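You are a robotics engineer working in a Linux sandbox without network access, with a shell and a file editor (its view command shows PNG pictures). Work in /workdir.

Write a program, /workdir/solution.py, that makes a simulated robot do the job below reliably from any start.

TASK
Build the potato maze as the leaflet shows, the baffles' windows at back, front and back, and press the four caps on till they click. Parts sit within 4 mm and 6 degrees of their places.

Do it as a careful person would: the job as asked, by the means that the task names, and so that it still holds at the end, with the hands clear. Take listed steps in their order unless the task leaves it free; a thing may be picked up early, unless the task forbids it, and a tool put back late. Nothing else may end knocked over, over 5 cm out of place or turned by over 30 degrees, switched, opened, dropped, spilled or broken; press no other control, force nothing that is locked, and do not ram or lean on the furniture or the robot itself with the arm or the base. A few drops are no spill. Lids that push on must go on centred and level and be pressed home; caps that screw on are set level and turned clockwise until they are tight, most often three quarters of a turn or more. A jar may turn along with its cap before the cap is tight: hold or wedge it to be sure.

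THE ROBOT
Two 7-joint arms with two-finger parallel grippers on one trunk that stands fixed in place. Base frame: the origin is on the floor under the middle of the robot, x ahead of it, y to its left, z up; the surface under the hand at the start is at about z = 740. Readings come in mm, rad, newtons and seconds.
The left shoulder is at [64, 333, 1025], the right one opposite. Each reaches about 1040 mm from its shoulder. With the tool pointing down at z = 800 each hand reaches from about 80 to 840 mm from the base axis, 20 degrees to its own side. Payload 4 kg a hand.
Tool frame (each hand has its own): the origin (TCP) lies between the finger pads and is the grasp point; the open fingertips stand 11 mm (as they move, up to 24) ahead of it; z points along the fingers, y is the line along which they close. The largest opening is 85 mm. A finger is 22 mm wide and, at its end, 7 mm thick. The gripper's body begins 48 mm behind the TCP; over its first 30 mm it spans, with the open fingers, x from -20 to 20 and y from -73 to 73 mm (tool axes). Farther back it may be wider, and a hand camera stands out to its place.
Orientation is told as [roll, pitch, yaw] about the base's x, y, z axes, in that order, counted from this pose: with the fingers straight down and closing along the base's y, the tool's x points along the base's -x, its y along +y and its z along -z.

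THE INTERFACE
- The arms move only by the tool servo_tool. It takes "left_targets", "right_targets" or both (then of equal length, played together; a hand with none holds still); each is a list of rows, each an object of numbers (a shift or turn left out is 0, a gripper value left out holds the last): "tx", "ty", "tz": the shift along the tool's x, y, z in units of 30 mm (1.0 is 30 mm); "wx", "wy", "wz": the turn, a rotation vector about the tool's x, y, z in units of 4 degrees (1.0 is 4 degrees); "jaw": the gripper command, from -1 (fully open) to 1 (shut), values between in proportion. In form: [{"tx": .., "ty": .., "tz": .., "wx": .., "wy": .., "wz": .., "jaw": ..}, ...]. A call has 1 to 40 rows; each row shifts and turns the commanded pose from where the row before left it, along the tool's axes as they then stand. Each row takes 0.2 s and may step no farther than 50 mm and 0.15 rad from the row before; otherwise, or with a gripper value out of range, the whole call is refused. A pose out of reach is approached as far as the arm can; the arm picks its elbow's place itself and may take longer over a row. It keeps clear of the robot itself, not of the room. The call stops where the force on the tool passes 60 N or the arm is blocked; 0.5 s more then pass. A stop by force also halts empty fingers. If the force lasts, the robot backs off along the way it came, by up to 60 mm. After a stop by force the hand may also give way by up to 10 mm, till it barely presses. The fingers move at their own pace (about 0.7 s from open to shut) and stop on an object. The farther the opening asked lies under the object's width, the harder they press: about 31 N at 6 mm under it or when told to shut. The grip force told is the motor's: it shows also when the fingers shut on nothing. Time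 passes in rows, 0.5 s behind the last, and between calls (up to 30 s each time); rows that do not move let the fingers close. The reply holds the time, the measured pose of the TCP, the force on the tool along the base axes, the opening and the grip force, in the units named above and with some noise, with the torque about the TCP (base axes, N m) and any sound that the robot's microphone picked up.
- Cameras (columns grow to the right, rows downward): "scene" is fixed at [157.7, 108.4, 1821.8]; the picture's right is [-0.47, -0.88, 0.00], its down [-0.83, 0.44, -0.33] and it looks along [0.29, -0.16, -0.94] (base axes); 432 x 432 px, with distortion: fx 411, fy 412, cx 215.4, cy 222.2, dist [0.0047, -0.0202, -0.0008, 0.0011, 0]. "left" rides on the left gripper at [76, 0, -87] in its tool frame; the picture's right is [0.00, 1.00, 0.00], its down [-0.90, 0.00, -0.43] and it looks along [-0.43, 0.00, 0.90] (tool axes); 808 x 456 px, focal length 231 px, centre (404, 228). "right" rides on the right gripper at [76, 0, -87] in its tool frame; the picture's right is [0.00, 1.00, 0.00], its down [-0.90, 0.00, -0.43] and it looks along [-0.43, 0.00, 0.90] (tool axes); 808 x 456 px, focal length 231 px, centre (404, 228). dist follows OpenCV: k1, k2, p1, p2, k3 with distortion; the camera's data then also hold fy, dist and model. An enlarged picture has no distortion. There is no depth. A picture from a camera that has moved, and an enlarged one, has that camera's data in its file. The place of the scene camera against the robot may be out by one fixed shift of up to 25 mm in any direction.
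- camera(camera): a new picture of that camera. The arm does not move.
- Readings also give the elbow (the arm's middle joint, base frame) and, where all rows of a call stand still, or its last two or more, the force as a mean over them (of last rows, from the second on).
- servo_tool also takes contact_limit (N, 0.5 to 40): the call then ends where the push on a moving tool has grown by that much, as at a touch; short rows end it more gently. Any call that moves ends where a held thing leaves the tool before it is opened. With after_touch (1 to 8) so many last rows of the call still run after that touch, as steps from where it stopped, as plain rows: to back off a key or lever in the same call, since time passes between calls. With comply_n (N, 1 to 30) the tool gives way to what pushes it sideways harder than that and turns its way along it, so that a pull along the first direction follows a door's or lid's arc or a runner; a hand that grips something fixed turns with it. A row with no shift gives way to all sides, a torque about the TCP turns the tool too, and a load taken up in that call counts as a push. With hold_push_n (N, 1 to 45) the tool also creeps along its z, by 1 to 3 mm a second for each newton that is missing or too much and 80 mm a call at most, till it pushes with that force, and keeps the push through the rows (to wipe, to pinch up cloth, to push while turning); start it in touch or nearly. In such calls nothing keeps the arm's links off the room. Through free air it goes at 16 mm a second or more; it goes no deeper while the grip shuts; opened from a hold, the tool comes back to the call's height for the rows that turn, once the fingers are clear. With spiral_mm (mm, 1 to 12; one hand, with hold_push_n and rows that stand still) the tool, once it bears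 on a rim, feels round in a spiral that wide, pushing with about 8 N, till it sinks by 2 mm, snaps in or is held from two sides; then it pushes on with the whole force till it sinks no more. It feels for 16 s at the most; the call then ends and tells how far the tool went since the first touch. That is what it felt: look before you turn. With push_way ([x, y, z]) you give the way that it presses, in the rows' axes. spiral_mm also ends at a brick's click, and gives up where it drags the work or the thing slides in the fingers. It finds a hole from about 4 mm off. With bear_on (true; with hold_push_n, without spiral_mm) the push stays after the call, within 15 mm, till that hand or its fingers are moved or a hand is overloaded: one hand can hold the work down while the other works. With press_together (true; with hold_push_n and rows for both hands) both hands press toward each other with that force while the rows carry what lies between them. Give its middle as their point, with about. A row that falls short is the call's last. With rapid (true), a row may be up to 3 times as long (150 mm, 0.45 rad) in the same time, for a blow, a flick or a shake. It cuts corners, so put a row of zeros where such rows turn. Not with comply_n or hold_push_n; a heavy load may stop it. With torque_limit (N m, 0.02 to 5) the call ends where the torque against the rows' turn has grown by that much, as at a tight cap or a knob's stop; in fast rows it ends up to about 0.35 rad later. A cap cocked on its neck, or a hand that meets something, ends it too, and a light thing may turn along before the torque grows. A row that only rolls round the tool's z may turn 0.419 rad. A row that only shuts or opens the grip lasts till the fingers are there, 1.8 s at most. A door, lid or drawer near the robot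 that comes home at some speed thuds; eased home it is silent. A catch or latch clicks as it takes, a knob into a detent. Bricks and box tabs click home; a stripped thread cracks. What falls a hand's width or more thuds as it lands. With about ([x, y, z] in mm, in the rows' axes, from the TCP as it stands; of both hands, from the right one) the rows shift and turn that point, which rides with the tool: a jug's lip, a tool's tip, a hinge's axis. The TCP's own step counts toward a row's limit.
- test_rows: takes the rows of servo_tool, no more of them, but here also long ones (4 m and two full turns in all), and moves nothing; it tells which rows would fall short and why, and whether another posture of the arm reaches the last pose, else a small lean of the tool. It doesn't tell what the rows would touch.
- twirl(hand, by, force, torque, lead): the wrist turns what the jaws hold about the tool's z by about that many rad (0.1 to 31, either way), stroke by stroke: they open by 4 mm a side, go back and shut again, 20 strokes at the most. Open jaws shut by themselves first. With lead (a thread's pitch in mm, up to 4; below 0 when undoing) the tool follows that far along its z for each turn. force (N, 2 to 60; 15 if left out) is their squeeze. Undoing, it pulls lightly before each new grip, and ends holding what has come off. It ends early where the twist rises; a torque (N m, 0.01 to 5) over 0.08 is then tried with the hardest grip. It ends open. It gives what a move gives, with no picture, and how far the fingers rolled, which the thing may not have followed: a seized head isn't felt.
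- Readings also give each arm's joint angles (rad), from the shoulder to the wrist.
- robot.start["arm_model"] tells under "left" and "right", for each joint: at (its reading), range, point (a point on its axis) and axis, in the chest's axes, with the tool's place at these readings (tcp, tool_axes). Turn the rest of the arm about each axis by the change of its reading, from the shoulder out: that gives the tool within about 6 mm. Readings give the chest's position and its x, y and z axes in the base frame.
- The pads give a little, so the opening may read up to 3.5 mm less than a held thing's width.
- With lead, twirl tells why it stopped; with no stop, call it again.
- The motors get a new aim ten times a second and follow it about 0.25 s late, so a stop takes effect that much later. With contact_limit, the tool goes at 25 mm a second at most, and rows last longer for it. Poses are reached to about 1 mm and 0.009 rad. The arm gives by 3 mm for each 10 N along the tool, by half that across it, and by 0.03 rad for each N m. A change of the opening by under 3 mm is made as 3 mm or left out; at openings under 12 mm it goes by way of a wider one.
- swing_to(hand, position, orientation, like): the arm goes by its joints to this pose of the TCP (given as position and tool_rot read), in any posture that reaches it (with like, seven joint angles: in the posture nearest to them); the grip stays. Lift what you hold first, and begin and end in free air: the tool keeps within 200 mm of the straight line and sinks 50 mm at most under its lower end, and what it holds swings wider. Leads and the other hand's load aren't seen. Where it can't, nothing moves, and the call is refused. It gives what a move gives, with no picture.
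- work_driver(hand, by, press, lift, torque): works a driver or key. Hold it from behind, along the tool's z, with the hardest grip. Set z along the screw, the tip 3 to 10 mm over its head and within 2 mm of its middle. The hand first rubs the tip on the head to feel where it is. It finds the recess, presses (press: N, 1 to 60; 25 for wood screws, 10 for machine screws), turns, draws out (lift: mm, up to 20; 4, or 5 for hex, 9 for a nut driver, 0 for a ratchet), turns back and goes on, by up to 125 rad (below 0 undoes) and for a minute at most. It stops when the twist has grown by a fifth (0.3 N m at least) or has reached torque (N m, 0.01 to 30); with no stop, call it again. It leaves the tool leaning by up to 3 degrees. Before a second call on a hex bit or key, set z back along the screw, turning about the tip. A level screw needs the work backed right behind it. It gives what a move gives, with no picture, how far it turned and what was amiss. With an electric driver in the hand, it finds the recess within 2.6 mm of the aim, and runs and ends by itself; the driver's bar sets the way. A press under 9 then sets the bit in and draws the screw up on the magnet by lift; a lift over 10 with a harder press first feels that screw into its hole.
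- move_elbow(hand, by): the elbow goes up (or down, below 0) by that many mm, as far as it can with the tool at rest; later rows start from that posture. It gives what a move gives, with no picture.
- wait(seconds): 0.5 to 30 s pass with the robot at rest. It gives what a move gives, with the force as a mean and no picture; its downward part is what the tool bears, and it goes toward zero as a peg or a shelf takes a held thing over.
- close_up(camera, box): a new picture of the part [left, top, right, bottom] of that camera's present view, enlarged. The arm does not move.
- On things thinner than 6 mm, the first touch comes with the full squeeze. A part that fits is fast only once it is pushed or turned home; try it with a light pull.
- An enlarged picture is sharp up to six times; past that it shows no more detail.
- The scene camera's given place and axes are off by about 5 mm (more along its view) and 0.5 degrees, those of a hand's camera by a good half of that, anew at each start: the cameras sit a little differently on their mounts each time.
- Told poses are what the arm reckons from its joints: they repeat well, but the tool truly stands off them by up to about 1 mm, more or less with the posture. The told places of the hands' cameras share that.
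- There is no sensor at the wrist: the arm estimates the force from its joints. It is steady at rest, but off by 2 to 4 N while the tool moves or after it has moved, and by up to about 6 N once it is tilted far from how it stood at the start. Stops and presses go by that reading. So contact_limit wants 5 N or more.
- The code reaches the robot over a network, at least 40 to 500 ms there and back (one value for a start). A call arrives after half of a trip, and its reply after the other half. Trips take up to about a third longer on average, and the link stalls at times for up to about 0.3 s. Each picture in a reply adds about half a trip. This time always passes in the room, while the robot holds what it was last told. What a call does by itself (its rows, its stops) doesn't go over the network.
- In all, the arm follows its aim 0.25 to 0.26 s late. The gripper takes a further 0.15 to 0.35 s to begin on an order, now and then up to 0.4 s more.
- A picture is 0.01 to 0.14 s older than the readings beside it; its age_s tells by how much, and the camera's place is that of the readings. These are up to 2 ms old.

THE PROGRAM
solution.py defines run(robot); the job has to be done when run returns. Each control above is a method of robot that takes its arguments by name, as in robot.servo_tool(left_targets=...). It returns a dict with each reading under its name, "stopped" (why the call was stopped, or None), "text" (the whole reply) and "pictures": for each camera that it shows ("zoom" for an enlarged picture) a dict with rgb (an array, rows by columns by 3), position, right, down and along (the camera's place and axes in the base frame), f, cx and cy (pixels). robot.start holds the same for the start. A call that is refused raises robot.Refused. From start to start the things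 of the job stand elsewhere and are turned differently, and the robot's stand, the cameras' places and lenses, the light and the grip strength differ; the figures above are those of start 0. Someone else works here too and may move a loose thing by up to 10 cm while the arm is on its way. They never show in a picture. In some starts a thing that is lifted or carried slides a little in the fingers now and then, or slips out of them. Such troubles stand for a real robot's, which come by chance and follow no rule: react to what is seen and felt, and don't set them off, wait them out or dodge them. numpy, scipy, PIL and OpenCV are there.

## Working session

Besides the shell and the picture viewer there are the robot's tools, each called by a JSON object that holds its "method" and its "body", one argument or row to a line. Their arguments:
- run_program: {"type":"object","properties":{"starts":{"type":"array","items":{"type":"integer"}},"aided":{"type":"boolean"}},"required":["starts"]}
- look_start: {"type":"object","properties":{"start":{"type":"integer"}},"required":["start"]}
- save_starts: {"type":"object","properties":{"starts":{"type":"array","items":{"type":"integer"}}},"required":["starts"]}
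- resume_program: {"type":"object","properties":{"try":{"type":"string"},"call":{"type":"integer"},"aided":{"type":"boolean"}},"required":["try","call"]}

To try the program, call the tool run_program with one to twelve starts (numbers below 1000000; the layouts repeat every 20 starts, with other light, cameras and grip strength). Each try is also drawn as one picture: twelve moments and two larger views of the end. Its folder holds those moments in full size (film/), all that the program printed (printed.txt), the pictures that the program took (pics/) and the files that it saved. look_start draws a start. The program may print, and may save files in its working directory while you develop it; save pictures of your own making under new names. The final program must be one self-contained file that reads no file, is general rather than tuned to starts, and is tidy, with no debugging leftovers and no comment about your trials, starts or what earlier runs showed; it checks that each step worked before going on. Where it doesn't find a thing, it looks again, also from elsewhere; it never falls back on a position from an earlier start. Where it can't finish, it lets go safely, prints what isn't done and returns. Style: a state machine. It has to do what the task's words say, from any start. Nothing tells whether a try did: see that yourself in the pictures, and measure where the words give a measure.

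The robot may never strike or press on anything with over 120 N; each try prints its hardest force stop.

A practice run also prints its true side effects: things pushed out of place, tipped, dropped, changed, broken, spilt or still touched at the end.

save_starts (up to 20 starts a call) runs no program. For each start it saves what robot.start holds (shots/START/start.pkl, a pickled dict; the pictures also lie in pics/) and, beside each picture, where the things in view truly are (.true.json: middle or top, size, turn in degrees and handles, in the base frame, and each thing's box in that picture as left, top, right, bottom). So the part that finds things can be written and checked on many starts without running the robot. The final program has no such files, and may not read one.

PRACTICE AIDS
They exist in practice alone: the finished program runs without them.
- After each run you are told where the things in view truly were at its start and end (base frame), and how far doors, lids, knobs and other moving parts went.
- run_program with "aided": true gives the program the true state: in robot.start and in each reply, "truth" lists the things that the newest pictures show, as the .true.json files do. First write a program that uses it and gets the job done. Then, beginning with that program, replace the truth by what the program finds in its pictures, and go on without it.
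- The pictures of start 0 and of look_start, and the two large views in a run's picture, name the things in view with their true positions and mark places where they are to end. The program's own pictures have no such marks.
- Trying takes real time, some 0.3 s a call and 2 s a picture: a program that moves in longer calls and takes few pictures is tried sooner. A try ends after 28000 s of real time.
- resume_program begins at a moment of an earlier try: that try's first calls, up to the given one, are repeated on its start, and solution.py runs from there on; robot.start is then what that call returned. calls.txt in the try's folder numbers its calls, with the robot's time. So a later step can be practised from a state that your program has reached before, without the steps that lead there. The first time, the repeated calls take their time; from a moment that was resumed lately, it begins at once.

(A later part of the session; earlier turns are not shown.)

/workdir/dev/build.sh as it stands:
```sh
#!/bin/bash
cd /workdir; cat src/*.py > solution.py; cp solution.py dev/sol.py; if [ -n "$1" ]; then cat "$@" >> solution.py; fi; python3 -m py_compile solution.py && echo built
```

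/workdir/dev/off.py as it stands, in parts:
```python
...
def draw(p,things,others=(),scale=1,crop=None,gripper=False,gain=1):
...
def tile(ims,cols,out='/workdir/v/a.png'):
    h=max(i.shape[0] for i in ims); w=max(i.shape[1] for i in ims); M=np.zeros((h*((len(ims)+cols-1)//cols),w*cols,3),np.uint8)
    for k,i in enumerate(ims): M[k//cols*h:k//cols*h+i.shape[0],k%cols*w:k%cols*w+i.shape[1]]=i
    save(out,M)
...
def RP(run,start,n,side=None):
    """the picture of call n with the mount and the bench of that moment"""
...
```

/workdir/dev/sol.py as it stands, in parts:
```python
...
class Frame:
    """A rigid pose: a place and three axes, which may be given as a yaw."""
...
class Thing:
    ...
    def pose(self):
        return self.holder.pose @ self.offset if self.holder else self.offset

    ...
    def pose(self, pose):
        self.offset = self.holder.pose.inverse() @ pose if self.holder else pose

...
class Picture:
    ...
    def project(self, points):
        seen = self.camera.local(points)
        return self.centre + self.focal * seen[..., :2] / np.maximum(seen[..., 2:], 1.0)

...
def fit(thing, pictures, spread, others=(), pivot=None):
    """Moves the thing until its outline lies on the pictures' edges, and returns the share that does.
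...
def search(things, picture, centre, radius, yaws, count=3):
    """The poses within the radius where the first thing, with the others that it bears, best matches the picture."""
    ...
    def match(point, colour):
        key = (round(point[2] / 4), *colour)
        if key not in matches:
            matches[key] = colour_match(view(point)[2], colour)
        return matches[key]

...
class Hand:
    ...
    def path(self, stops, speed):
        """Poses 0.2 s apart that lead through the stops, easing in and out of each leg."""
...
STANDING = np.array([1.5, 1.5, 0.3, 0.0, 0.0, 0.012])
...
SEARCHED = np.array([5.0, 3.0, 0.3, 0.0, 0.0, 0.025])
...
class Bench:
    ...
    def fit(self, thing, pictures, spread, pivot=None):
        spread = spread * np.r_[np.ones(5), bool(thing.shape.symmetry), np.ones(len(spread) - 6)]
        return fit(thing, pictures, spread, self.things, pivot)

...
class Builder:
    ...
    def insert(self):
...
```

```bash
cd /workdir && grep -E '^    (fit|search)|^==|^!!' runs/015_start23/log.txt | head -42 | cut -c1-230; echo; grep -E '^    (fit|search)|^==|^!!' runs/015_start25/log.txt | head -24 | cut -c1-230
```

```text
== survey pot #0 t0 real0
    search base [0] r350 [(0.58, 458.0, 15.0, 111), (0.37, 455.0, 18.0, -69), (0.33, 446.0, 9.0, 117), (0.33, 440.0, 57.0, -69), (0.28, 470.0, 21.0, 114), (0.27, 434.0, 354.0, 6)]
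    fit base [0] s5.0 -> 0.88 d[-0.27  0.49 -4.68][ 0.02 -0.01 -0.78] TRUTH d[ 2.1  4.8 -4.7] dyaw 0.2 tilt 0 
    fit base [0] s5.0 -> 0.62 d[ 3.81  1.17 -4.68][-0.02 -0.02 -0.79] TRUTH d[ 1.9  5.1 -4.7] dyaw -179.8 tilt 0 
    fit base [0] s5.0 -> 0.31 d[ 2.89 -0.13 -1.54][ 0.01 -0.02  0.42] TRUTH d[-10.8   1.8  -1.5] dyaw 7.4 tilt 0 
    fit base [0] s5.0 -> 0.45 d[-0.37  0.65 -2.31][-0.01  0.02 -0.27] TRUTH d[-15.1  47.8  -2.3] dyaw -179.3 tilt 0 
    fit base [0] s5.0 -> 0.34 d[-0.28  4.27 -0.45][0.01 0.02 1.41] TRUTH d[10.7  9.2 -0.4] dyaw 5.4 tilt 0 
    fit base [0] s5.0 -> 0.25 d[2.1  0.26 1.2 ][ 0.02 -0.02  0.14] TRUTH d[-19.5 344.7   1.2] dyaw -103.9 tilt 0 
    search rack [0] r350 [(0.44, 536.0, 360.0, -87), (0.33, 536.0, 345.0, -90), (0.32, 536.0, 378.0, -87), (0.29, 536.0, 333.0, -93), (0.26, 533.0, 360.0, -99), (0.26, 458.0, 357.0, 93)]
    fit rack [0] s5.0 -> 0.93 d[-2.68  7.23 -0.55][0.06 0.02 0.83]  
    fit rack [0] s5.0 -> 0.37 d[-4.94  3.83  5.33][-0.01  0.03  1.45]  
    fit rack [0] s5.0 -> 0.57 d[-0.13  6.03  0.04][-0.08  0.03  0.59]  
    fit rack [0] s5.0 -> 0.17 d[ 2.67 -0.25 -0.94][-0.01 -0.02  0.42]  
    fit rack [0] s5.0 -> 0.17 d[ 2.77 -0.82 -1.2 ][ 0.01 -0.01  0.42]  
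    fit rack [0] s5.0 -> 0.43 d[-0.16 -5.52  0.12][-0.04  0.08  0.9 ]  
    search lid [0] r350 [(0.46, 614.0, -288.0, 99), (0.28, 611.0, -270.0, 99), (0.22, 596.0, -288.0, 102), (0.21, 563.0, -243.0, 6), (0.21, 614.0, -282.0, 87), (0.2, 629.0, -288.0, 90)]
    fit lid [0] s5.0 -> 0.60 d[-3.61  3.74  1.37][-0.05 -0.   -2.16] TRUTH d[ 0.3 14.1  1.9] dyaw 0.8 tilt 0 
== calibrate pot #0 t0 real12
    fit base [3, 5, 7, 9] s3.0 -> 0.90 d[-3.51  3.48  0.  ][0.   0.   0.02] TRUTH d[0.  0.3 0. ] dyaw 0.2 tilt 0 [-3.19  0.58 -5.17  0.94 -4.36 -0.59]
    fit base [3, 5, 7, 9] s1.0 -> 0.87 d[-0.1   0.04  0.  ][0.   0.   0.01] TRUTH d[0.  0.2 0. ] dyaw 0.2 tilt 0 [-3.23  0.62 -5.39  0.84 -4.37 -0.5 ]
    fit lid [12, 14, 16, 18] s3.0 -> 0.58 d[0.37 0.35 0.  ][ 0.    0.   -0.92] TRUTH d[-0.1 14.4  0.5] dyaw -0.1 tilt 0 [ 0.23 -1.93  2.04  2.89 -2.17 -0.24]
    fit lid [12, 14, 16, 18] s1.0 -> 0.58 d[-0.01  0.01  0.  ][ 0.    0.   -0.02] TRUTH d[-0.1 14.4  0.5] dyaw -0.1 tilt 0 [ 0.29 -1.94  2.12  3.03 -2.41 -0.19]
    fit lid [20] s3.0 -> 0.77 d[-3.63  0.79  1.33][0.03 0.06 0.02] TRUTH d[-0.5 10.7  1.8] dyaw -0.1 tilt 0 
!! SETBACK the right camera's views of the lid do not agree
== recover pot #20 t42 real43
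== survey pot #20 t42 real43
== calibrate pot #20 t42 real43
    fit lid [22, 24, 26, 28] s3.0 -> 0.60 d[ 3.43 -0.62  0.  ][ 0.    0.   -0.08] TRUTH d[-0.2 14.2  1.8] dyaw -0.2 tilt 0 [ 0.06 -1.19  1.14  3.13 -2.68  0.83]
    fit lid [22, 24, 26, 28] s1.0 -> 0.61 d[ 0.04 -0.    0.  ][ 0.    0.   -0.01] TRUTH d[-0.2 14.2  1.8] dyaw -0.2 tilt 0 [ 0.11 -1.16  1.17  3.28 -2.92  0.97]
    fit lid [30] s3.0 -> 0.78 d[-3.76  0.92  0.92][0.   0.06 0.03] TRUTH d[-0.8 10.4  1.4] dyaw -0.1 tilt 0 
!! SETBACK the right camera's views of the lid do not agree
== recover pot #30 t59 real57
== survey pot #30 t59 real57
== calibrate pot #30 t59 real57
    fit lid [32, 34, 36, 38] s3.0 -> 0.61 d[ 3.73 -0.9   0.  ][0.   0.   0.06] TRUTH d[-0.3 14.2  1.4] dyaw -0.1 tilt 0 [ 0.04 -1.79  1.08  1.66 -1.59 -0.75]
    fit lid [32, 34, 36, 38] s1.0 -> 0.61 d[ 0.04 -0.01  0.  ][-0.  0. -0.] TRUTH d[-0.3 14.2  1.4] dyaw -0.1 tilt 0 [ 0.07 -1.8   1.08  1.69 -1.72 -0.78]
    fit lid [40] s3.0 -> 0.79 d[-4.18  0.78  1.45][ 0.02  0.07 -0.04] TRUTH d[-0.6 10.   2. ] dyaw -0.1 tilt 0 
!! SETBACK the right camera's views of the lid do not agree
== recover pot #40 t76 real72
== survey pot #40 t76 real72
== calibrate pot #40 t76 real72
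    fit lid [42, 44, 46, 48] s3.0 -> 0.64 d[-2.95 -0.98  0.  ][0.  0.  0.1] TRUTH d[0.7 7.2 2. ] dyaw -0.0 tilt 0 [-0.18 -1.02  1.15  4.43 -1.37 -1.2 ]

== survey pot #0 t0 real0
    search base [0] r350 [(0.67, 409.0, 33.0, 48), (0.43, 409.0, 33.0, -132), (0.36, 436.0, 69.0, -132), (0.34, 400.0, 42.0, 42), (0.31, 397.0, 42.0, 57), (0.29, 418.0, 21.0, 39)]
    fit base [0] s5.0 -> 0.96 d[-0.87  0.66 -1.36][0.02 0.03 0.27] TRUTH d[-7.7  1.4 -1.4] dyaw 0.3 tilt 0 
    fit base [0] s5.0 -> 0.69 d[ 0.76 -0.67 -1.41][-0.02 -0.05  0.29] TRUTH d[-7.6  1.5 -1.4] dyaw -179.7 tilt 0 
    fit base [0] s5.0 -> 0.49 d[-0.41  2.67 -0.46][-0.   -0.01  0.37] TRUTH d[22.7 36.1 -0.5] dyaw -179.6 tilt 0 
    fit base [0] s5.0 -> 0.39 d[-2.82 -2.32 -0.27][0.   0.03 1.07] TRUTH d[-16.1   7.   -0.3] dyaw -4.9 tilt 0 
    fit base [0] s5.0 -> 0.37 d[-0.46 -1.23  0.02][-0.01 -0.   -1.3 ] TRUTH d[-17.8   9.5   0. ] dyaw 7.7 tilt 0 
    fit base [0] s5.0 -> 0.30 d[ 0.96  0.11 -0.6 ][ 0.01 -0.01  0.79] TRUTH d[ 3.1 -9.7 -0.6] dyaw -8.2 tilt 0 
    search rack [0] r350 [(0.51, 439.0, 369.0, -87), (0.39, 439.0, 351.0, -87), (0.38, 439.0, 387.0, -87), (0.31, 439.0, 372.0, 93), (0.3, 442.0, 333.0, -87), (0.3, 478.0, 372.0, -87)]
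    fit rack [0] s5.0 -> 0.94 d[-1.43  3.78 -0.1 ][-0.09  0.08 -0.72]  
    fit rack [0] s5.0 -> 0.58 d[-0.22  4.42 -0.56][-0.01 -0.   -0.6 ]  
    fit rack [0] s5.0 -> 0.59 d[ 2.43  2.92 -0.63][ 0.01 -0.03 -0.61]  
    fit rack [0] s5.0 -> 0.76 d[-1.73 -3.67  0.15][ 0.06 -0.06 -0.75]  
    fit rack [0] s5.0 -> 0.43 d[ 2.27  2.15 -0.79][-0.02 -0.01 -0.62]  
    fit rack [0] s5.0 -> 0.72 d[0.63 4.63 0.69][-0.03 -0.02 -0.77]  
    search lid [0] r350 [(0.24, 481.0, -237.0, 174), (0.18, 523.0, -252.0, 84), (0.16, 520.0, -240.0, 174), (0.14, 481.0, -231.0, 0), (0.14, 481.0, -249.0, 0), (0.14, 553.0, 390.0, 90)]
    search lid [0] r350 [(0.81, 525.0, -310.0, 84), (0.54, 525.0, -328.0, 84), (0.52, 528.0, -292.0, 84), (0.35, 522.0, -346.0, 84), (0.33, 504.0, -307.0, 84), (0.33, 531.0, -274.0, 84)]
    fit lid [0] s5.0 -> 0.96 d[ 0.57 -0.27  1.02][0.05 0.02 0.14] TRUTH d[-0.5 -3.5  1.5] dyaw 0.1 tilt 0 
    fit lid [0] s5.0 -> 0.69 d[ 0.14  0.98 -0.78][-0.02  0.01  0.08] TRUTH d[ -1.8 -21.8  -0.3] dyaw 0.1 tilt 0 
    fit lid [0] s5.0 -> 0.75 d[-7.54  0.22 -0.88][-0.01  0.03  0.11] TRUTH d[ 1.2  6.4 -0.4] dyaw 0.1 tilt 0 
    fit lid [0] s5.0 -> 0.57 d[-0.75  0.09 -0.15][-0.01  0.02  0.06] TRUTH d[ -4.  -40.8   0.3] dyaw 0.1 tilt 0 
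    fit lid [0] s5.0 -> 0.47 d[-0.18  1.52  1.14][0.   0.   0.01] TRUTH d[-23.3  -1.1   1.6] dyaw 0.0 tilt 0 
    fit lid [0] s5.0 -> 0.59 d[-6.08  1.36 -0.74][-0.01  0.02  0.11] TRUTH d[ 3.2 26.  -0.2] dyaw 0.1 tilt 0 
== calibrate pot #0 t0 real13
```

```bash
cd /workdir && cat > dev/fitstat.py <<'E'
"""support of fits by state and thing"""
import sys,re,numpy as np,collections
D=collections.defaultdict(list)
for R in sys.argv[1:]:
    for l in open(R+'/log.txt'):
        if l.startswith('=='): m=re.match(r'== (\w+) (\S*)',l); state=m[1]; part=m[2]
        elif l.startswith('    fit'):
            m=re.match(r'    fit (.*?) \[.*?s(\d\.\d) -> (\S+)',l); name=re.sub(r' \d','',m[1])
            if m[2]=='5.0' or state in('survey','calibrate','take_stock','recover'): continue
            t=re.search(r'TRUTH d\[(.*?)\]',l); e=np.hypot(*[float(x) for x in t[1].split()][:2]) if t else np.nan
            D[state,name,part if name in('base','post') and part in('cap','lid') else '',m[2]].append((float(m[3]),e))
for k in sorted(D):
    v=np.array(D[k]); e=v[:,1]; e=e[e<15]
    print(*k,len(v),'sup',np.round(np.percentile(v[:,0],[0,10,50]),2),'err',np.round(np.percentile(e,[50,90,100]),1) if len(e) else '')
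E
python3 dev/fitstat.py runs/015_* runs/014_start34
```

```text
align base  1.5 105 sup [0.68 0.74 0.86] err [0.7 1.3 1.8]
align base cap 1.5 25 sup [0.64 0.82 0.87] err [1.2 1.8 2.4]
align base lid 1.5 6 sup [0.64 0.68 0.78] err [0.5 1.2 1.4]
align post  0.3 78 sup [0.61 0.71 0.85] err [0.7 1.7 2.8]
align post cap 0.3 25 sup [0.57 0.64 0.96] err [0.9 2.4 3.7]
align post lid 0.3 24 sup [0.   0.   0.77] err [0.8 1.5 1.8]
approach baffle  0.7 29 sup [0.18 0.2  0.72] err [0.8 1.3 1.8]
approach cap  1.5 24 sup [0.85 0.86 0.96] err [0.6 1.  1.3]
approach clear pane  0.7 7 sup [0.43 0.44 0.47] err [1.7 2.6 3.1]
approach lid  1.5 6 sup [0.98 0.98 0.99] err [0.6 1.2 1.3]
approach long wall  0.7 7 sup [0.94 0.95 0.96] err [1.  1.2 1.2]
approach post  0.3 28 sup [0.76 0.87 0.93] err [0.8 1.6 1.6]
approach post stand  1.5 28 sup [0.8  0.83 0.88] err 
approach pot  1.5 9 sup [0.44 0.8  0.9 ] err [1.1 2.4 2.8]
approach potato  1.5 16 sup [0.38 0.62 0.7 ] err [1.2 1.9 8.5]
approach rack  1.5 57 sup [0.63 0.78 0.92] err 
approach short wall  0.7 7 sup [0.75 0.76 0.81] err [0.7 1.3 1.8]
approach window wall  0.7 7 sup [0.75 0.76 0.94] err [0.6 1.  1.3]
insert baffle  0.5 19 sup [0.8  0.91 0.96] err [1.  1.4 1.5]
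insert baffle  1.2 3 sup [0.89 0.9  0.94] err [1.4 1.6 1.6]
insert base  0.5 101 sup [0.57 0.74 0.85] err [0.7 1.3 1.8]
insert base cap 0.5 19 sup [0.   0.84 0.95] err [1.1 1.5 1.8]
insert base lid 0.5 5 sup [0.   0.32 0.8 ] err [0.5 1.  1. ]
insert cap  0.5 15 sup [0.77 0.83 0.97] err [0.6 0.8 0.8]
insert cap  1.2 4 sup [0.97 0.98 0.99] err [0.3 0.3 0.3]
insert cap  1.3 2 sup [0.97 0.97 0.98] err 
insert cap  2.0 2 sup [0.98 0.98 0.99] err [0.8 0.8 0.8]
insert clear pane  0.5 15 sup [0.77 0.85 0.88] err [3.  4.4 4.5]
insert clear pane  1.2 1 sup [0.68 0.68 0.68] err [0.5 0.5 0.5]
insert clear pane  4.0 1 sup [0.67 0.67 0.67] err [0.8 0.8 0.8]
insert lid  0.5 4 sup [0.91 0.92 0.97] err [0.7 1.3 1.4]
insert lid  1.2 1 sup [0.99 0.99 0.99] err [0.2 0.2 0.2]
insert lid  1.3 1 sup [0.98 0.98 0.98] err [0.8 0.8 0.8]
insert long wall  0.5 8 sup [0.85 0.88 0.96] err [0.8 1.1 1.1]
insert long wall  1.2 1 sup [0.94 0.94 0.94] err [0.9 0.9 0.9]
insert post  0.5 18 sup [0.81 0.85 0.91] err [0.9 1.3 2.3]
insert post  1.2 4 sup [0.85 0.85 0.89] err [0.5 0.9 0.9]
insert post  1.3 3 sup [0.92 0.92 0.94] err [0.7 0.9 1. ]
insert post  1.4 1 sup [0.94 0.94 0.94] err [1.2 1.2 1.2]
insert post  2.0 1 sup [0.93 0.93 0.93] err [0.7 0.7 0.7]
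insert post  3.1 1 sup [0.97 0.97 0.97] err [1.4 1.4 1.4]
insert pot  0.5 6 sup [0.84 0.87 0.93] err [1.  1.5 1.8]
insert pot  1.2 1 sup [0.93 0.93 0.93] err [0.5 0.5 0.5]
insert pot  1.3 1 sup [0.94 0.94 0.94] err [1.1 1.1 1.1]
insert potato  0.5 6 sup [0.54 0.55 0.63] err [1.3 1.7 1.8]
insert potato  1.2 1 sup [0.7 0.7 0.7] err [0.6 0.6 0.6]
insert potato  1.3 1 sup [0.75 0.75 0.75] err [0.6 0.6 0.6]
insert potato  4.0 8 sup [0.52 0.58 0.71] err [1.5 2.2 2.7]
insert short wall  0.5 6 sup [0.89 0.9  0.94] err [1.  1.7 1.8]
insert short wall  1.2 1 sup [0.87 0.87 0.87] err [1. 1. 1.]
insert window wall  0.5 6 sup [0.82 0.85 0.91] err [0.9 1.3 1.3]
insert window wall  1.2 1 sup [0.83 0.83 0.83] err [0.3 0.3 0.3]
inspect baffle  0.7 22 sup [0.76 0.78 0.87] err [0.5 1.1 1.5]
inspect base  0.8 93 sup [0.63 0.76 0.87] err [0.7 1.3 1.8]
inspect base cap 0.8 22 sup [0.69 0.9  0.99] err [0.9 1.6 2. ]
inspect base lid 0.8 6 sup [0.6  0.64 0.8 ] err [1.1 1.5 1.7]
inspect cap  1.5 22 sup [0.81 0.97 0.99] err [1.1 1.2 1.2]
inspect clear pane  0.7 6 sup [0.65 0.66 0.78] err [1.  1.2 1.2]
inspect lid  1.5 6 sup [0.59 0.76 0.97] err [0.7 1.9 2.3]
inspect long wall  0.7 7 sup [0.9  0.92 0.96] err [0.7 1.1 1.3]
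inspect post  0.3 28 sup [0.83 0.84 0.92] err [0.8 1.2 1.6]
inspect pot  1.5 8 sup [0.87 0.88 0.92] err [0.8 1.6 1.8]
inspect potato  1.5 8 sup [0.57 0.58 0.62] err [0.7 1.8 2.3]
inspect short wall  0.7 7 sup [0.96 0.96 0.99] err [1.1 1.3 1.4]
inspect window wall  0.7 7 sup [0.99 0.99 0.99] err [0.8 1.1 1.2]
press cap  1.5 27 sup [0.97 0.97 0.98] err [0.7 0.9 1. ]
take baffle  0.7 46 sup [0.52 0.71 0.86] err [0.6 1.1 1.5]
take baffle  1.2 3 sup [0.87 0.87 0.88] err [0.9 1.1 1.1]
take baffle  1.5 20 sup [0.9  0.92 0.94] err [0.8 1.2 1.2]
take cap  1.2 4 sup [0.95 0.95 0.97] err [0.2 0.2 0.2]
take cap  1.5 66 sup [0.03 0.89 0.97] err [0.8 1.  1. ]
take clear pane  0.7 14 sup [0.5  0.52 0.77] err [1.  2.  2.7]
take clear pane  1.2 1 sup [0.74 0.74 0.74] err [0.5 0.5 0.5]
take clear pane  1.5 6 sup [0.45 0.53 0.74] err [1.4 3.8 4.3]
take clear pane  4.0 1 sup [0.76 0.76 0.76] err [0.7 0.7 0.7]
take lid  1.2 1 sup [0.99 0.99 0.99] err [0.5 0.5 0.5]
take lid  1.5 17 sup [0.9  0.96 0.98] err [0.6 1.5 1.7]
take long wall  0.7 14 sup [0.93 0.94 0.96] err [1.  1.3 1.3]
take long wall  1.2 1 sup [0.92 0.92 0.92] err [0.3 0.3 0.3]
take long wall  1.5 6 sup [0.84 0.86 0.92] err [0.7 1.2 1.4]
take post  0.3 56 sup [0.81 0.87 0.94] err [0.8 1.6 1.9]
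take post  1.2 4 sup [0.87 0.87 0.88] err [0.9 1.1 1.2]
take post  1.5 24 sup [0.76 0.82 0.86] err [0.9 1.5 2. ]
take pot  1.2 1 sup [0.88 0.88 0.88] err [0.7 0.7 0.7]
take pot  1.5 23 sup [0.93 0.93 0.96] err [1.  1.5 2.5]
take potato  1.2 1 sup [0.67 0.67 0.67] err [0.3 0.3 0.3]
take potato  1.5 23 sup [0.57 0.62 0.69] err [0.7 1.8 2. ]
take potato  4.0 1 sup [0.67 0.67 0.67] err [0.3 0.3 0.3]
take short wall  0.7 14 sup [0.8 0.8 0.9] err [0.4 1.3 1.4]
take short wall  1.2 1 sup [0.96 0.96 0.96] err [1.2 1.2 1.2]
take short wall  1.5 6 sup [0.82 0.84 0.88] err [1.  1.1 1.1]
take window wall  0.7 14 sup [0.82 0.86 0.95] err [0.5 1.  1.3]
take window wall  1.2 1 sup [0.87 0.87 0.87] err [0.9 0.9 0.9]
take window wall  1.5 6 sup [0.89 0.9  0.94] err [0.7 1.1 1.2]
```

```bash
cd /workdir && grep -n '!!' runs/015_start21/log.txt; n=$(grep -n '!!' runs/015_start21/log.txt | tail -1 | cut -d: -f1); sed -n "$((n-10)),$((n+45))p" runs/015_start21/log.txt | sed 's/ q\[.*//' | cut -c1-230
```

```text
630:!! SETBACK the cap 3 has gone from under the hand
645:!! SETBACK the cap 3 is nowhere to be seen
659:!! SETBACK the cap 3 is nowhere to be seen
673:!! SETBACK the cap 3 is nowhere to be seen
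779:!! SETBACK cap 2 has not clicked
799:!! SETBACK cap 2 has not clicked
  #480 t994 r 4r  p[661.5 -18.4 901. ] F[ 0.5 -0.6  3.4] w0.0
  #481 t996 r 4r  p[662.  -18.6 900.9] F[ 0.3 -0.5  6.3] w0.0
  #482 t997 r 4r  p[662.1 -18.1 900.9] F[-0.1 -0.4  8.3] w0.0
  #483 t999 r 4r  p[662.7 -17.8 900.7] F[-0.9 -1.1 11.3] w0.0
  #484 t1000 r 4r  p[663.1 -17.6 900.6] F[-1.  -1.4 12.7] w0.0
  #485 t1002 r 4r  p[663.6 -17.9 900.5] F[-1.1 -1.  14.1] w0.0
  #486 t1004 r 4r  p[663.6 -17.5 900.4] F[-1.3 -1.7 16.7] w0.0
  #487 t1006 r 4r  p[663.9 -17.6 900.3] F[-1.7 -0.7 19. ] w0.0
  #488 t1007 r 4r  p[664.  -17.1 900.6] F[-2.1 -1.4 21.3] w0.0
  #489 t1009 r 6r  p[661.5 -18.7 918.3] F[ 0.3  0.5 -0.6] w0.0
!! SETBACK cap 2 has not clicked
== recover  #489 t1009 real1120
== press  #489 t1009 real1120
  #490 t1010 r 1r  p[661.6 -18.8 918.4] F[ 0.3  0.9 -0.5] w0.0
  #491 t1012 r 2r  p[669.9 -53.3 938.4] F[-0.2 -0.3  0.3] w0.0
    fit cap 2 [492] s1.5 -> 0.98 d[-0.25  0.05 -0.02][0. 0. 0.] TRUTH d[   3.3 -209.9    0.4] dyaw 0.0 tilt 0 
  #493 t1014 r 2r  p[661.5 -18.6 918.4] F[-0.1 -0.3 -1.2] w0.0
  #494 t1015 r 1r {'contact_limit': 9} p[660.7 -18.1 907.5] F[ 0.4 -0.7 -1. ] w0.0
  #495 t1016 r 4r  p[661.2 -19.1 901.1] F[ 0.6 -0.4  2.8] w0.0
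  #496 t1018 r 4r  p[661.7 -18.7 901. ] F[ 0.1 -0.5  5.4] w0.0
  #497 t1020 r 4r  p[661.8 -18.2 900.7] F[-0.3 -0.4  7.8] w0.0
  #498 t1022 r 4r  p[662.1 -17.9 900.7] F[-0.4 -0.6 10.1] w0.0
  #499 t1023 r 4r  p[662.4 -17.9 900.7] F[-0.6 -1.5  9.8] w0.0
  #500 t1025 r 4r  p[662.4 -17.8 900.7] F[-0.7 -1.7 12. ] w0.0
  #501 t1026 r 4r  p[662.9 -17.8 900.6] F[-1.1 -1.9 14.1] w0.0
  #502 t1028 r 4r  p[663.4 -17.5 900.4] F[-0.8 -1.8 16.5] w0.0
  #503 t1030 r 4r  p[663.5 -17.8 900.3] F[ 0.1 -1.2 18.8] w0.0
  #504 t1032 r 4r  p[663.6 -17.8 899.5] F[-0.5 -1.7 19.9] w0.0
  #505 t1034 r 6r  p[661.1 -18.6 918.5] F[-0.1 -0.4  0.2] w0.0
== press  #505 t1034 real1186
  #506 t1035 r 1r  p[661.  -18.6 918.4] F[ 0.2 -0.3 -0.1] w0.0
  #507 t1037 r 9r  p[547.1 -52.9 938.5] F[-1.1  0.1 -0.2] w0.0
    fit cap 3 [508] s1.5 -> 0.98 d[ 0.17 -0.41 -0.  ][0. 0. 0.] TRUTH d[ -95.9 -212.1    0.5] dyaw 0.0 tilt 0 
  #509 t1039 r 2r  p[562.5 -20.6 917.8] F[-0.2 -0.4 -0.2] w0.0
  #510 t1041 r 1r {'contact_limit': 9} p[561.8 -22.  906.4] F[ 0.7  1.1 -0.6] w0.0
  #511 t1042 r 4r  p[562.7 -21.5 901.2] F[-1.5 -1.2  4.1] w0.0
  #512 t1044 r 4r  p[562.7 -21.4 901.1] F[-1.7 -1.5  6.7] w0.0
  #513 t1046 r 4r  p[563.2 -21.1 901. ] F[-1.5 -0.5  8.9] w0.0
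  #514 t1047 r 4r  p[563.5 -21.1 900.7] F[-1.6 -1.  10.2] w0.0
  #515 t1049 r 4r  p[563.7 -20.9 900.6] F[-1.7 -1.1 13. ] w0.0
  #516 t1051 r 4r  p[563.7 -20.9 900.6] F[-1.8 -1.4 15.8] w0.0
  #517 t1052 r 4r  p[564.  -20.8 900.5] F[-2.2 -1.6 18.5] w0.0
  #518 t1054 r 4r  p[564.6 -20.4 900.4] F[-2.5 -1.8 21.2] w0.0
  #519 t1056 r 4r  p[564.7 -20.4 900.3] F[-2.5 -2.  23.8] w0.0
  #520 t1057 r 4r  p[565.  -20.4 899.5] F[-2.2 -2.5 25.5] w0.0
  #521 t1059 r 6r  p[562.6 -21.5 918. ] F[-0.4  0.  -1.7] w0.0
== press  #521 t1059 real1249
  #522 t1064 r 17r  p[ 294.7 -537.  1024.6] F[ 0.1  0.5 -1.6] w0.0
  #523 t1065 l 1r  p[ 280.7  552.3 1025.2] F[-1.1  0.3  0.4] w0.0
  #524 t1068 l 13r  p[541.9 221.  937.9] F[ 0.4 -1.3  0. ] w0.0
    fit cap 4 [525] s1.5 -> 0.99 d[-0.49 -0.71 -0.01][0. 0. 0.] TRUTH d[-99.7  -0.8   0.5] dyaw 0.0 tilt 0 
  #526 t1070 l 2r  p[557.3 189.7 917.4] F[-0.1  0.   0. ] w0.0
  #527 t1072 l 1r {'contact_limit': 9} p[557.4 189.7 907.5] F[ 1.  -0.4 -0.3] w0.0
  #528 t1073 l 4r  p[557.8 189.4 901.2] F[-0.2 -1.4  3.2] w0.0
  #529 t1075 l 4r  p[558.  188.9 901.1] F[ 0.2 -0.9  5.6] w0.0
  #530 t1076 l 4r  p[558.6 189.2 901. ] F[-1.  -1.3  9.4] w0.0
```

```bash
cd /workdir && sed -n "620,690p" runs/015_start21/log.txt | sed 's/ q\[.*//; s/ F\[.*//' | cut -c1-200
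```

```text
== approach cap 3 #365 t748 real772
    plan right lean 0 twist -35 spare 332
  #366 t750 r 1r  p[652.6 -53.2 918.3]
  #367 t755 r 19r  p[ 456.1 -401.8  917.2]
    fit cap 3 [368] s1.5 -> 0.97 d[-0.82 -1.08 -0.04][0. 0. 0.] TRUTH d[-203.2 -593.3 -116.5] dyaw 0.0 tilt 0 
== take cap 3 #368 t755 real777
    plan right lean 0 twist -35 spare 333
  #369 t757 r 1r  p[ 454.  -402.1  918.3]
  #370 t762 r 6r {'contact_limit': 9} p[ 453.4 -402.2  794.6]
    fit cap 3 [371] s1.5 -> 0.03 d[0.12 0.18 0.  ][0. 0. 0.] TRUTH d[-203.1 -593.1 -116.5] dyaw 0.0 tilt 0 
!! SETBACK the cap 3 has gone from under the hand
== recover cap 3 #371 t762 real782
  #372 t766 r 11r  p[ 454.1 -402.1  918.2]
  #373 t769 r 9r  p[ 406.4 -331.9 1000.7]
    fit cap 3 [374] s1.5 -> 0.00 d[0. 0. 0.][0. 0. 0.] TRUTH d[-203.2 -593.3 -116.5] dyaw 0.0 tilt 0 
    search cap 3 [374] r130 [(0.66, 506.0, -380.0, 0), (0.3, 446.0, -354.0, 0), (0.11, 548.0, -320.0, 0), (0.1, 554.0, -374.0, 0), (0.06, 548.0, -396.0, 0), (0.06, 440.0, -428.0, 0)]
    fit cap 3 [374] s1.5 -> 0.48 d[0.12 0.55 0.  ][0. 0. 0.] TRUTH d[-151.1 -570.8 -116.5] dyaw 0.0 tilt 0 
  #375 t775 r 25r  p[ 329.  -416.9 1000. ]
    fit cap 3 [376] s1.5 -> 0.03 d[0.11 0.09 0.  ][0. 0. 0.] TRUTH d[-203.1 -593.2 -116.5] dyaw 0.0 tilt 0 
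    search cap 3 [376] r130 [(0.8, 504.0, -378.0, 0), (0.79, 446.0, -352.0, 0), (0.11, 556.0, -374.0, 0), (0.1, 548.0, -320.0, 0), (0.06, 514.0, -360.0, 0), (0.06, 516.0, -380.0, 0)]
    fit cap 3 [376] s1.5 -> 0.33 d[-0.05  0.49 -0.  ][0. 0. 0.] TRUTH d[-153.3 -568.8 -116.5] dyaw 0.0 tilt 0 
  #377 t782 r 26r  p[ 491.8 -382.8 1000.7]
    fit cap 3 [378] s1.5 -> 0.00 d[-0. -0. -0.][0. 0. 0.] TRUTH d[-203.2 -593.3 -116.5] dyaw 0.0 tilt 0 
    search cap 3 [378] r130 [(0.23, 508.0, -382.0, 0), (0.22, 448.0, -354.0, 0), (0.11, 546.0, -318.0, 0), (0.1, 554.0, -372.0, 0), (0.07, 344.0, -326.0, 0), (0.07, 442.0, -430.0, 0)]
  #379 t788 r 23r  p[ 272.7 -517.6 1000.2]
!! SETBACK the cap 3 is nowhere to be seen
== recover cap 3 #380 t788 real800
  #381 t794 r 22r  p[ 406.8 -332.2 1000. ]
    fit cap 3 [382] s1.5 -> 0.01 d[-0.03 -0.04 -0.  ][0. 0. 0.] TRUTH d[-203.3 -593.4 -116.5] dyaw 0.0 tilt 0 
    search cap 3 [382] r130 [(0.68, 506.0, -380.0, 0), (0.31, 446.0, -354.0, 0), (0.1, 554.0, -374.0, 0), (0.1, 546.0, -318.0, 0), (0.06, 546.0, -396.0, 0), (0.05, 440.0, -428.0, 0)]
    fit cap 3 [382] s1.5 -> 0.46 d[0.17 0.2  0.  ][0. 0. 0.] TRUTH d[-151.1 -571.1 -116.5] dyaw 0.0 tilt 0 
  #383 t800 r 25r  p[ 329.3 -416.9  999.9]
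    fit cap 3 [384] s1.5 -> 0.04 d[0.16 0.   0.  ][0. 0. 0.] TRUTH d[-203.1 -593.3 -116.5] dyaw 0.0 tilt 0 
    search cap 3 [384] r130 [(0.81, 504.0, -378.0, 0), (0.78, 446.0, -352.0, 0), (0.11, 556.0, -374.0, 0), (0.1, 548.0, -320.0, 0), (0.06, 342.0, -486.0, 0), (0.06, 514.0, -360.0, 0)]
    fit cap 3 [384] s1.5 -> 0.30 d[-0.12  0.3  -0.  ][0. 0. 0.] TRUTH d[-153.4 -569.  -116.5] dyaw 0.0 tilt 0 
  #385 t807 r 26r  p[ 491.1 -382.5 1000.4]
    fit cap 3 [386] s1.5 -> 0.00 d[-0.  0.  0.][0. 0. 0.] TRUTH d[-203.2 -593.3 -116.5] dyaw 0.0 tilt 0 
    search cap 3 [386] r130 [(0.23, 508.0, -382.0, 0), (0.21, 448.0, -354.0, 0), (0.11, 546.0, -318.0, 0), (0.1, 552.0, -372.0, 0), (0.07, 338.0, -330.0, 0), (0.07, 442.0, -430.0, 0)]
  #387 t813 r 23r  p[ 272.3 -517.3 1000. ]
!! SETBACK the cap 3 is nowhere to be seen
== recover cap 3 #388 t813 real815
  #389 t819 r 22r  p[ 406.3 -331.9 1000.3]
    fit cap 3 [390] s1.5 -> 0.03 d[-0.02 -0.08 -0.  ][0. 0. 0.] TRUTH d[-203.3 -593.4 -116.5] dyaw 0.0 tilt 0 
    search cap 3 [390] r130 [(0.68, 506.0, -380.0, 0), (0.32, 446.0, -354.0, 0), (0.11, 554.0, -374.0, 0), (0.1, 546.0, -318.0, 0), (0.06, 546.0, -394.0, 0), (0.05, 440.0, -428.0, 0)]
    fit cap 3 [390] s1.5 -> 0.44 d[ 0.24 -0.03  0.  ][0. 0. 0.] TRUTH d[-151.  -571.4 -116.5] dyaw 0.0 tilt 0 
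  #391 t826 r 25r  p[ 329.4 -416.9 1000.3]
    fit cap 3 [392] s1.5 -> 0.01 d[0.1  0.08 0.  ][0. 0. 0.] TRUTH d[-203.1 -593.3 -116.5] dyaw 0.0 tilt 0 
    search cap 3 [392] r130 [(0.82, 504.0, -378.0, 0), (0.79, 446.0, -352.0, 0), (0.11, 556.0, -374.0, 0), (0.1, 548.0, -320.0, 0), (0.06, 514.0, -360.0, 0), (0.05, 516.0, -380.0, 0)]
    fit cap 3 [392] s1.5 -> 0.31 d[0.17 0.67 0.  ][0. 0. 0.] TRUTH d[-153.1 -568.7 -116.5] dyaw 0.0 tilt 0 
  #393 t832 r 26r  p[ 491.3 -381.8  999.7]
    fit cap 3 [394] s1.5 -> 0.00 d[0. 0. 0.][0. 0. 0.] TRUTH d[-203.2 -593.3 -116.5] dyaw 0.0 tilt 0 
    search cap 3 [394] r130 [(0.24, 508.0, -382.0, 0), (0.21, 448.0, -354.0, 0), (0.11, 546.0, -318.0, 0), (0.1, 554.0, -372.0, 0), (0.07, 344.0, -326.0, 0), (0.07, 442.0, -430.0, 0)]
  #395 t838 r 23r  p[ 272.3 -517.1 1000.3]
!! SETBACK the cap 3 is nowhere to be seen
== recover cap 3 #396 t838 real832
  #397 t844 r 22r  p[ 406.2 -332.3 1000.7]
    fit cap 3 [398] s1.5 -> 0.02 d[-0.01 -0.06 -0.  ][0. 0. 0.] TRUTH d[-203.2 -593.4 -116.5] dyaw 0.0 tilt 0 
    search cap 3 [398] r130 [(0.68, 506.0, -380.0, 0), (0.31, 446.0, -354.0, 0), (0.1, 554.0, -374.0, 0), (0.1, 546.0, -320.0, 0), (0.06, 548.0, -396.0, 0), (0.05, 440.0, -428.0, 0)]
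    fit cap 3 [398] s1.5 -> 0.54 d[0.07 0.52 0.  ][0. 0. 0.] TRUTH d[-151.2 -570.8 -116.5] dyaw 0.0 tilt 0 
== approach cap 3 #398 t844 real836
    plan right lean 0 twist 6 spare 285
  #399 t849 r 15r  p[ 506.5 -379.5  918.1]
    fit cap 3 [400] s1.5 -> 0.97 d[ 1.6   0.14 -0.06][0. 0. 0.] TRUTH d[-149.6 -570.7 -116.6] dyaw 0.0 tilt 0 
== take cap 3 #400 t849 real840
    plan right lean 0 twist 6 spare 284
  #401 t851 r 1r  p[ 507.1 -378.9  918.5]
  #402 t857 r 6r {'contact_limit': 9} p[ 507.6 -379.5  795.2]
    fit cap 3 [403] s1.5 -> 0.97 d[-0.42 -0.26 -0.03][0. 0. 0.] TRUTH d[-150.  -570.9 -116.6] dyaw 0.0 tilt 0 
    fit cap 3 [400, 403] s1.5 -> 0.97 d[0.3  0.15 0.08][0. 0. 0.] TRUTH d[-149.7 -570.8 -116.5] dyaw 0.0 tilt 0 
  #404 t859 r 2r {'contact_limit': 9} p[ 507.1 -379.1  771.8]
  #405 t861 r 1r  p[ 507.3 -379.1  771.7]
```

```bash
cd /workdir && dev/build.sh && cat > /tmp/a.py <<'E'
import sys; sys.path.insert(0,'dev')
from off import *
ims=[]
for n in (374,376):
    p,b=RP(15,21,n); c=b.caps[2]; c.offset=Frame([506,-379.5,744]); 
    print([ (t.name,t.pose.place) for t in b.caps], b.stand.pose.place,np.degrees(b.stand.pose.yaw))
    im=draw(p,[b.caps[2],b.caps[3],b.stand],scale=4); u=(p.project(c.pose.place)*4).astype(int)
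    ims.append(im[max(0,u[1]-300):u[1]+300,max(0,u[0]-350):u[0]+350])
tile(ims,2)
E
python3 /tmp/a.py
```

```text
built
[('cap 1', array([657.18, 191.49, 860.03])), ('cap 2', array([662.02, -19.07, 859.99])), ('cap 3', array([ 506. , -379.5,  744. ])), ('cap 4', array([ 448.4, -352.4,  744. ]))] [ 541.24 -294.25  765.03] 97.75599418815283
[('cap 1', array([657.18, 191.49, 860.03])), ('cap 2', array([662.02, -19.07, 859.99])), ('cap 3', array([ 506. , -379.5,  744. ])), ('cap 4', array([ 448.4, -352.4,  744. ]))] [ 541.24 -294.25  765.03] 97.75599418815283
```

View /workdir/v/a.png

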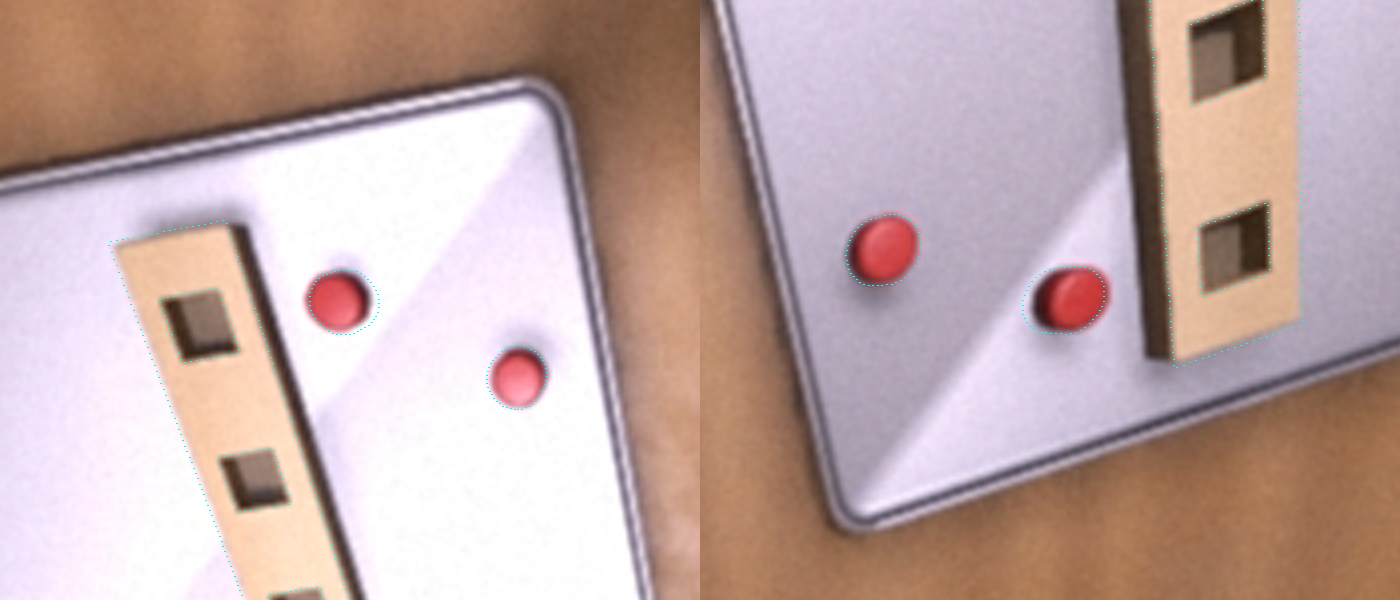

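```bash
cd /workdir && cat > /tmp/a.py <<'E'
import sys; sys.path.insert(0,'dev')
from off import *
ims=[]
for n in (374,376):
    p,b=RP(15,21,n); c=b.caps[2]
    for st in ([504,-378],[506,-380],[508,-379.5]):
        for sp in (STANDING,SEARCHED):
            c.offset=Frame([*st,744]); s=b.fit(c,[p],sp); print(n,st,sp[0],round(s,2),c.pose.place)
    c.offset=Frame([508,-379.5,744])
    im=draw(p,[b.caps[2],b.caps[3],b.stand],scale=10); u=(p.project(c.pose.place)*10).astype(int)
    ims.append(im[max(0,u[1]-200):u[1]+200,max(0,u[0]-250):u[0]+250])
tile(ims,2)
E
python3 /tmp/a.py
```

```text
374 [504, -378] 1.5 0.44 [ 505.35 -379.    744.01]
374 [504, -378] 5.0 0.54 [ 509.53 -378.87  744.  ]
374 [506, -380] 1.5 0.48 [ 505.99 -379.52  744.  ]
374 [506, -380] 5.0 0.46 [ 506.08 -379.24  744.  ]
374 [508, -379.5] 1.5 0.52 [ 509.47 -379.52  744.01]
374 [508, -379.5] 5.0 0.5 [ 509.76 -379.61  744.  ]
376 [504, -378] 1.5 0.33 [ 503.93 -377.61  744.  ]
376 [504, -378] 5.0 0.48 [ 506.58 -379.72  744.  ]
376 [506, -380] 1.5 0.48 [ 506.56 -379.9   744.01]
376 [506, -380] 5.0 0.48 [ 506.69 -379.95  744.  ]
376 [508, -379.5] 1.5 0.46 [ 506.94 -379.96  743.98]
376 [508, -379.5] 5.0 0.54 [ 510.67 -379.67  744.  ]
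```

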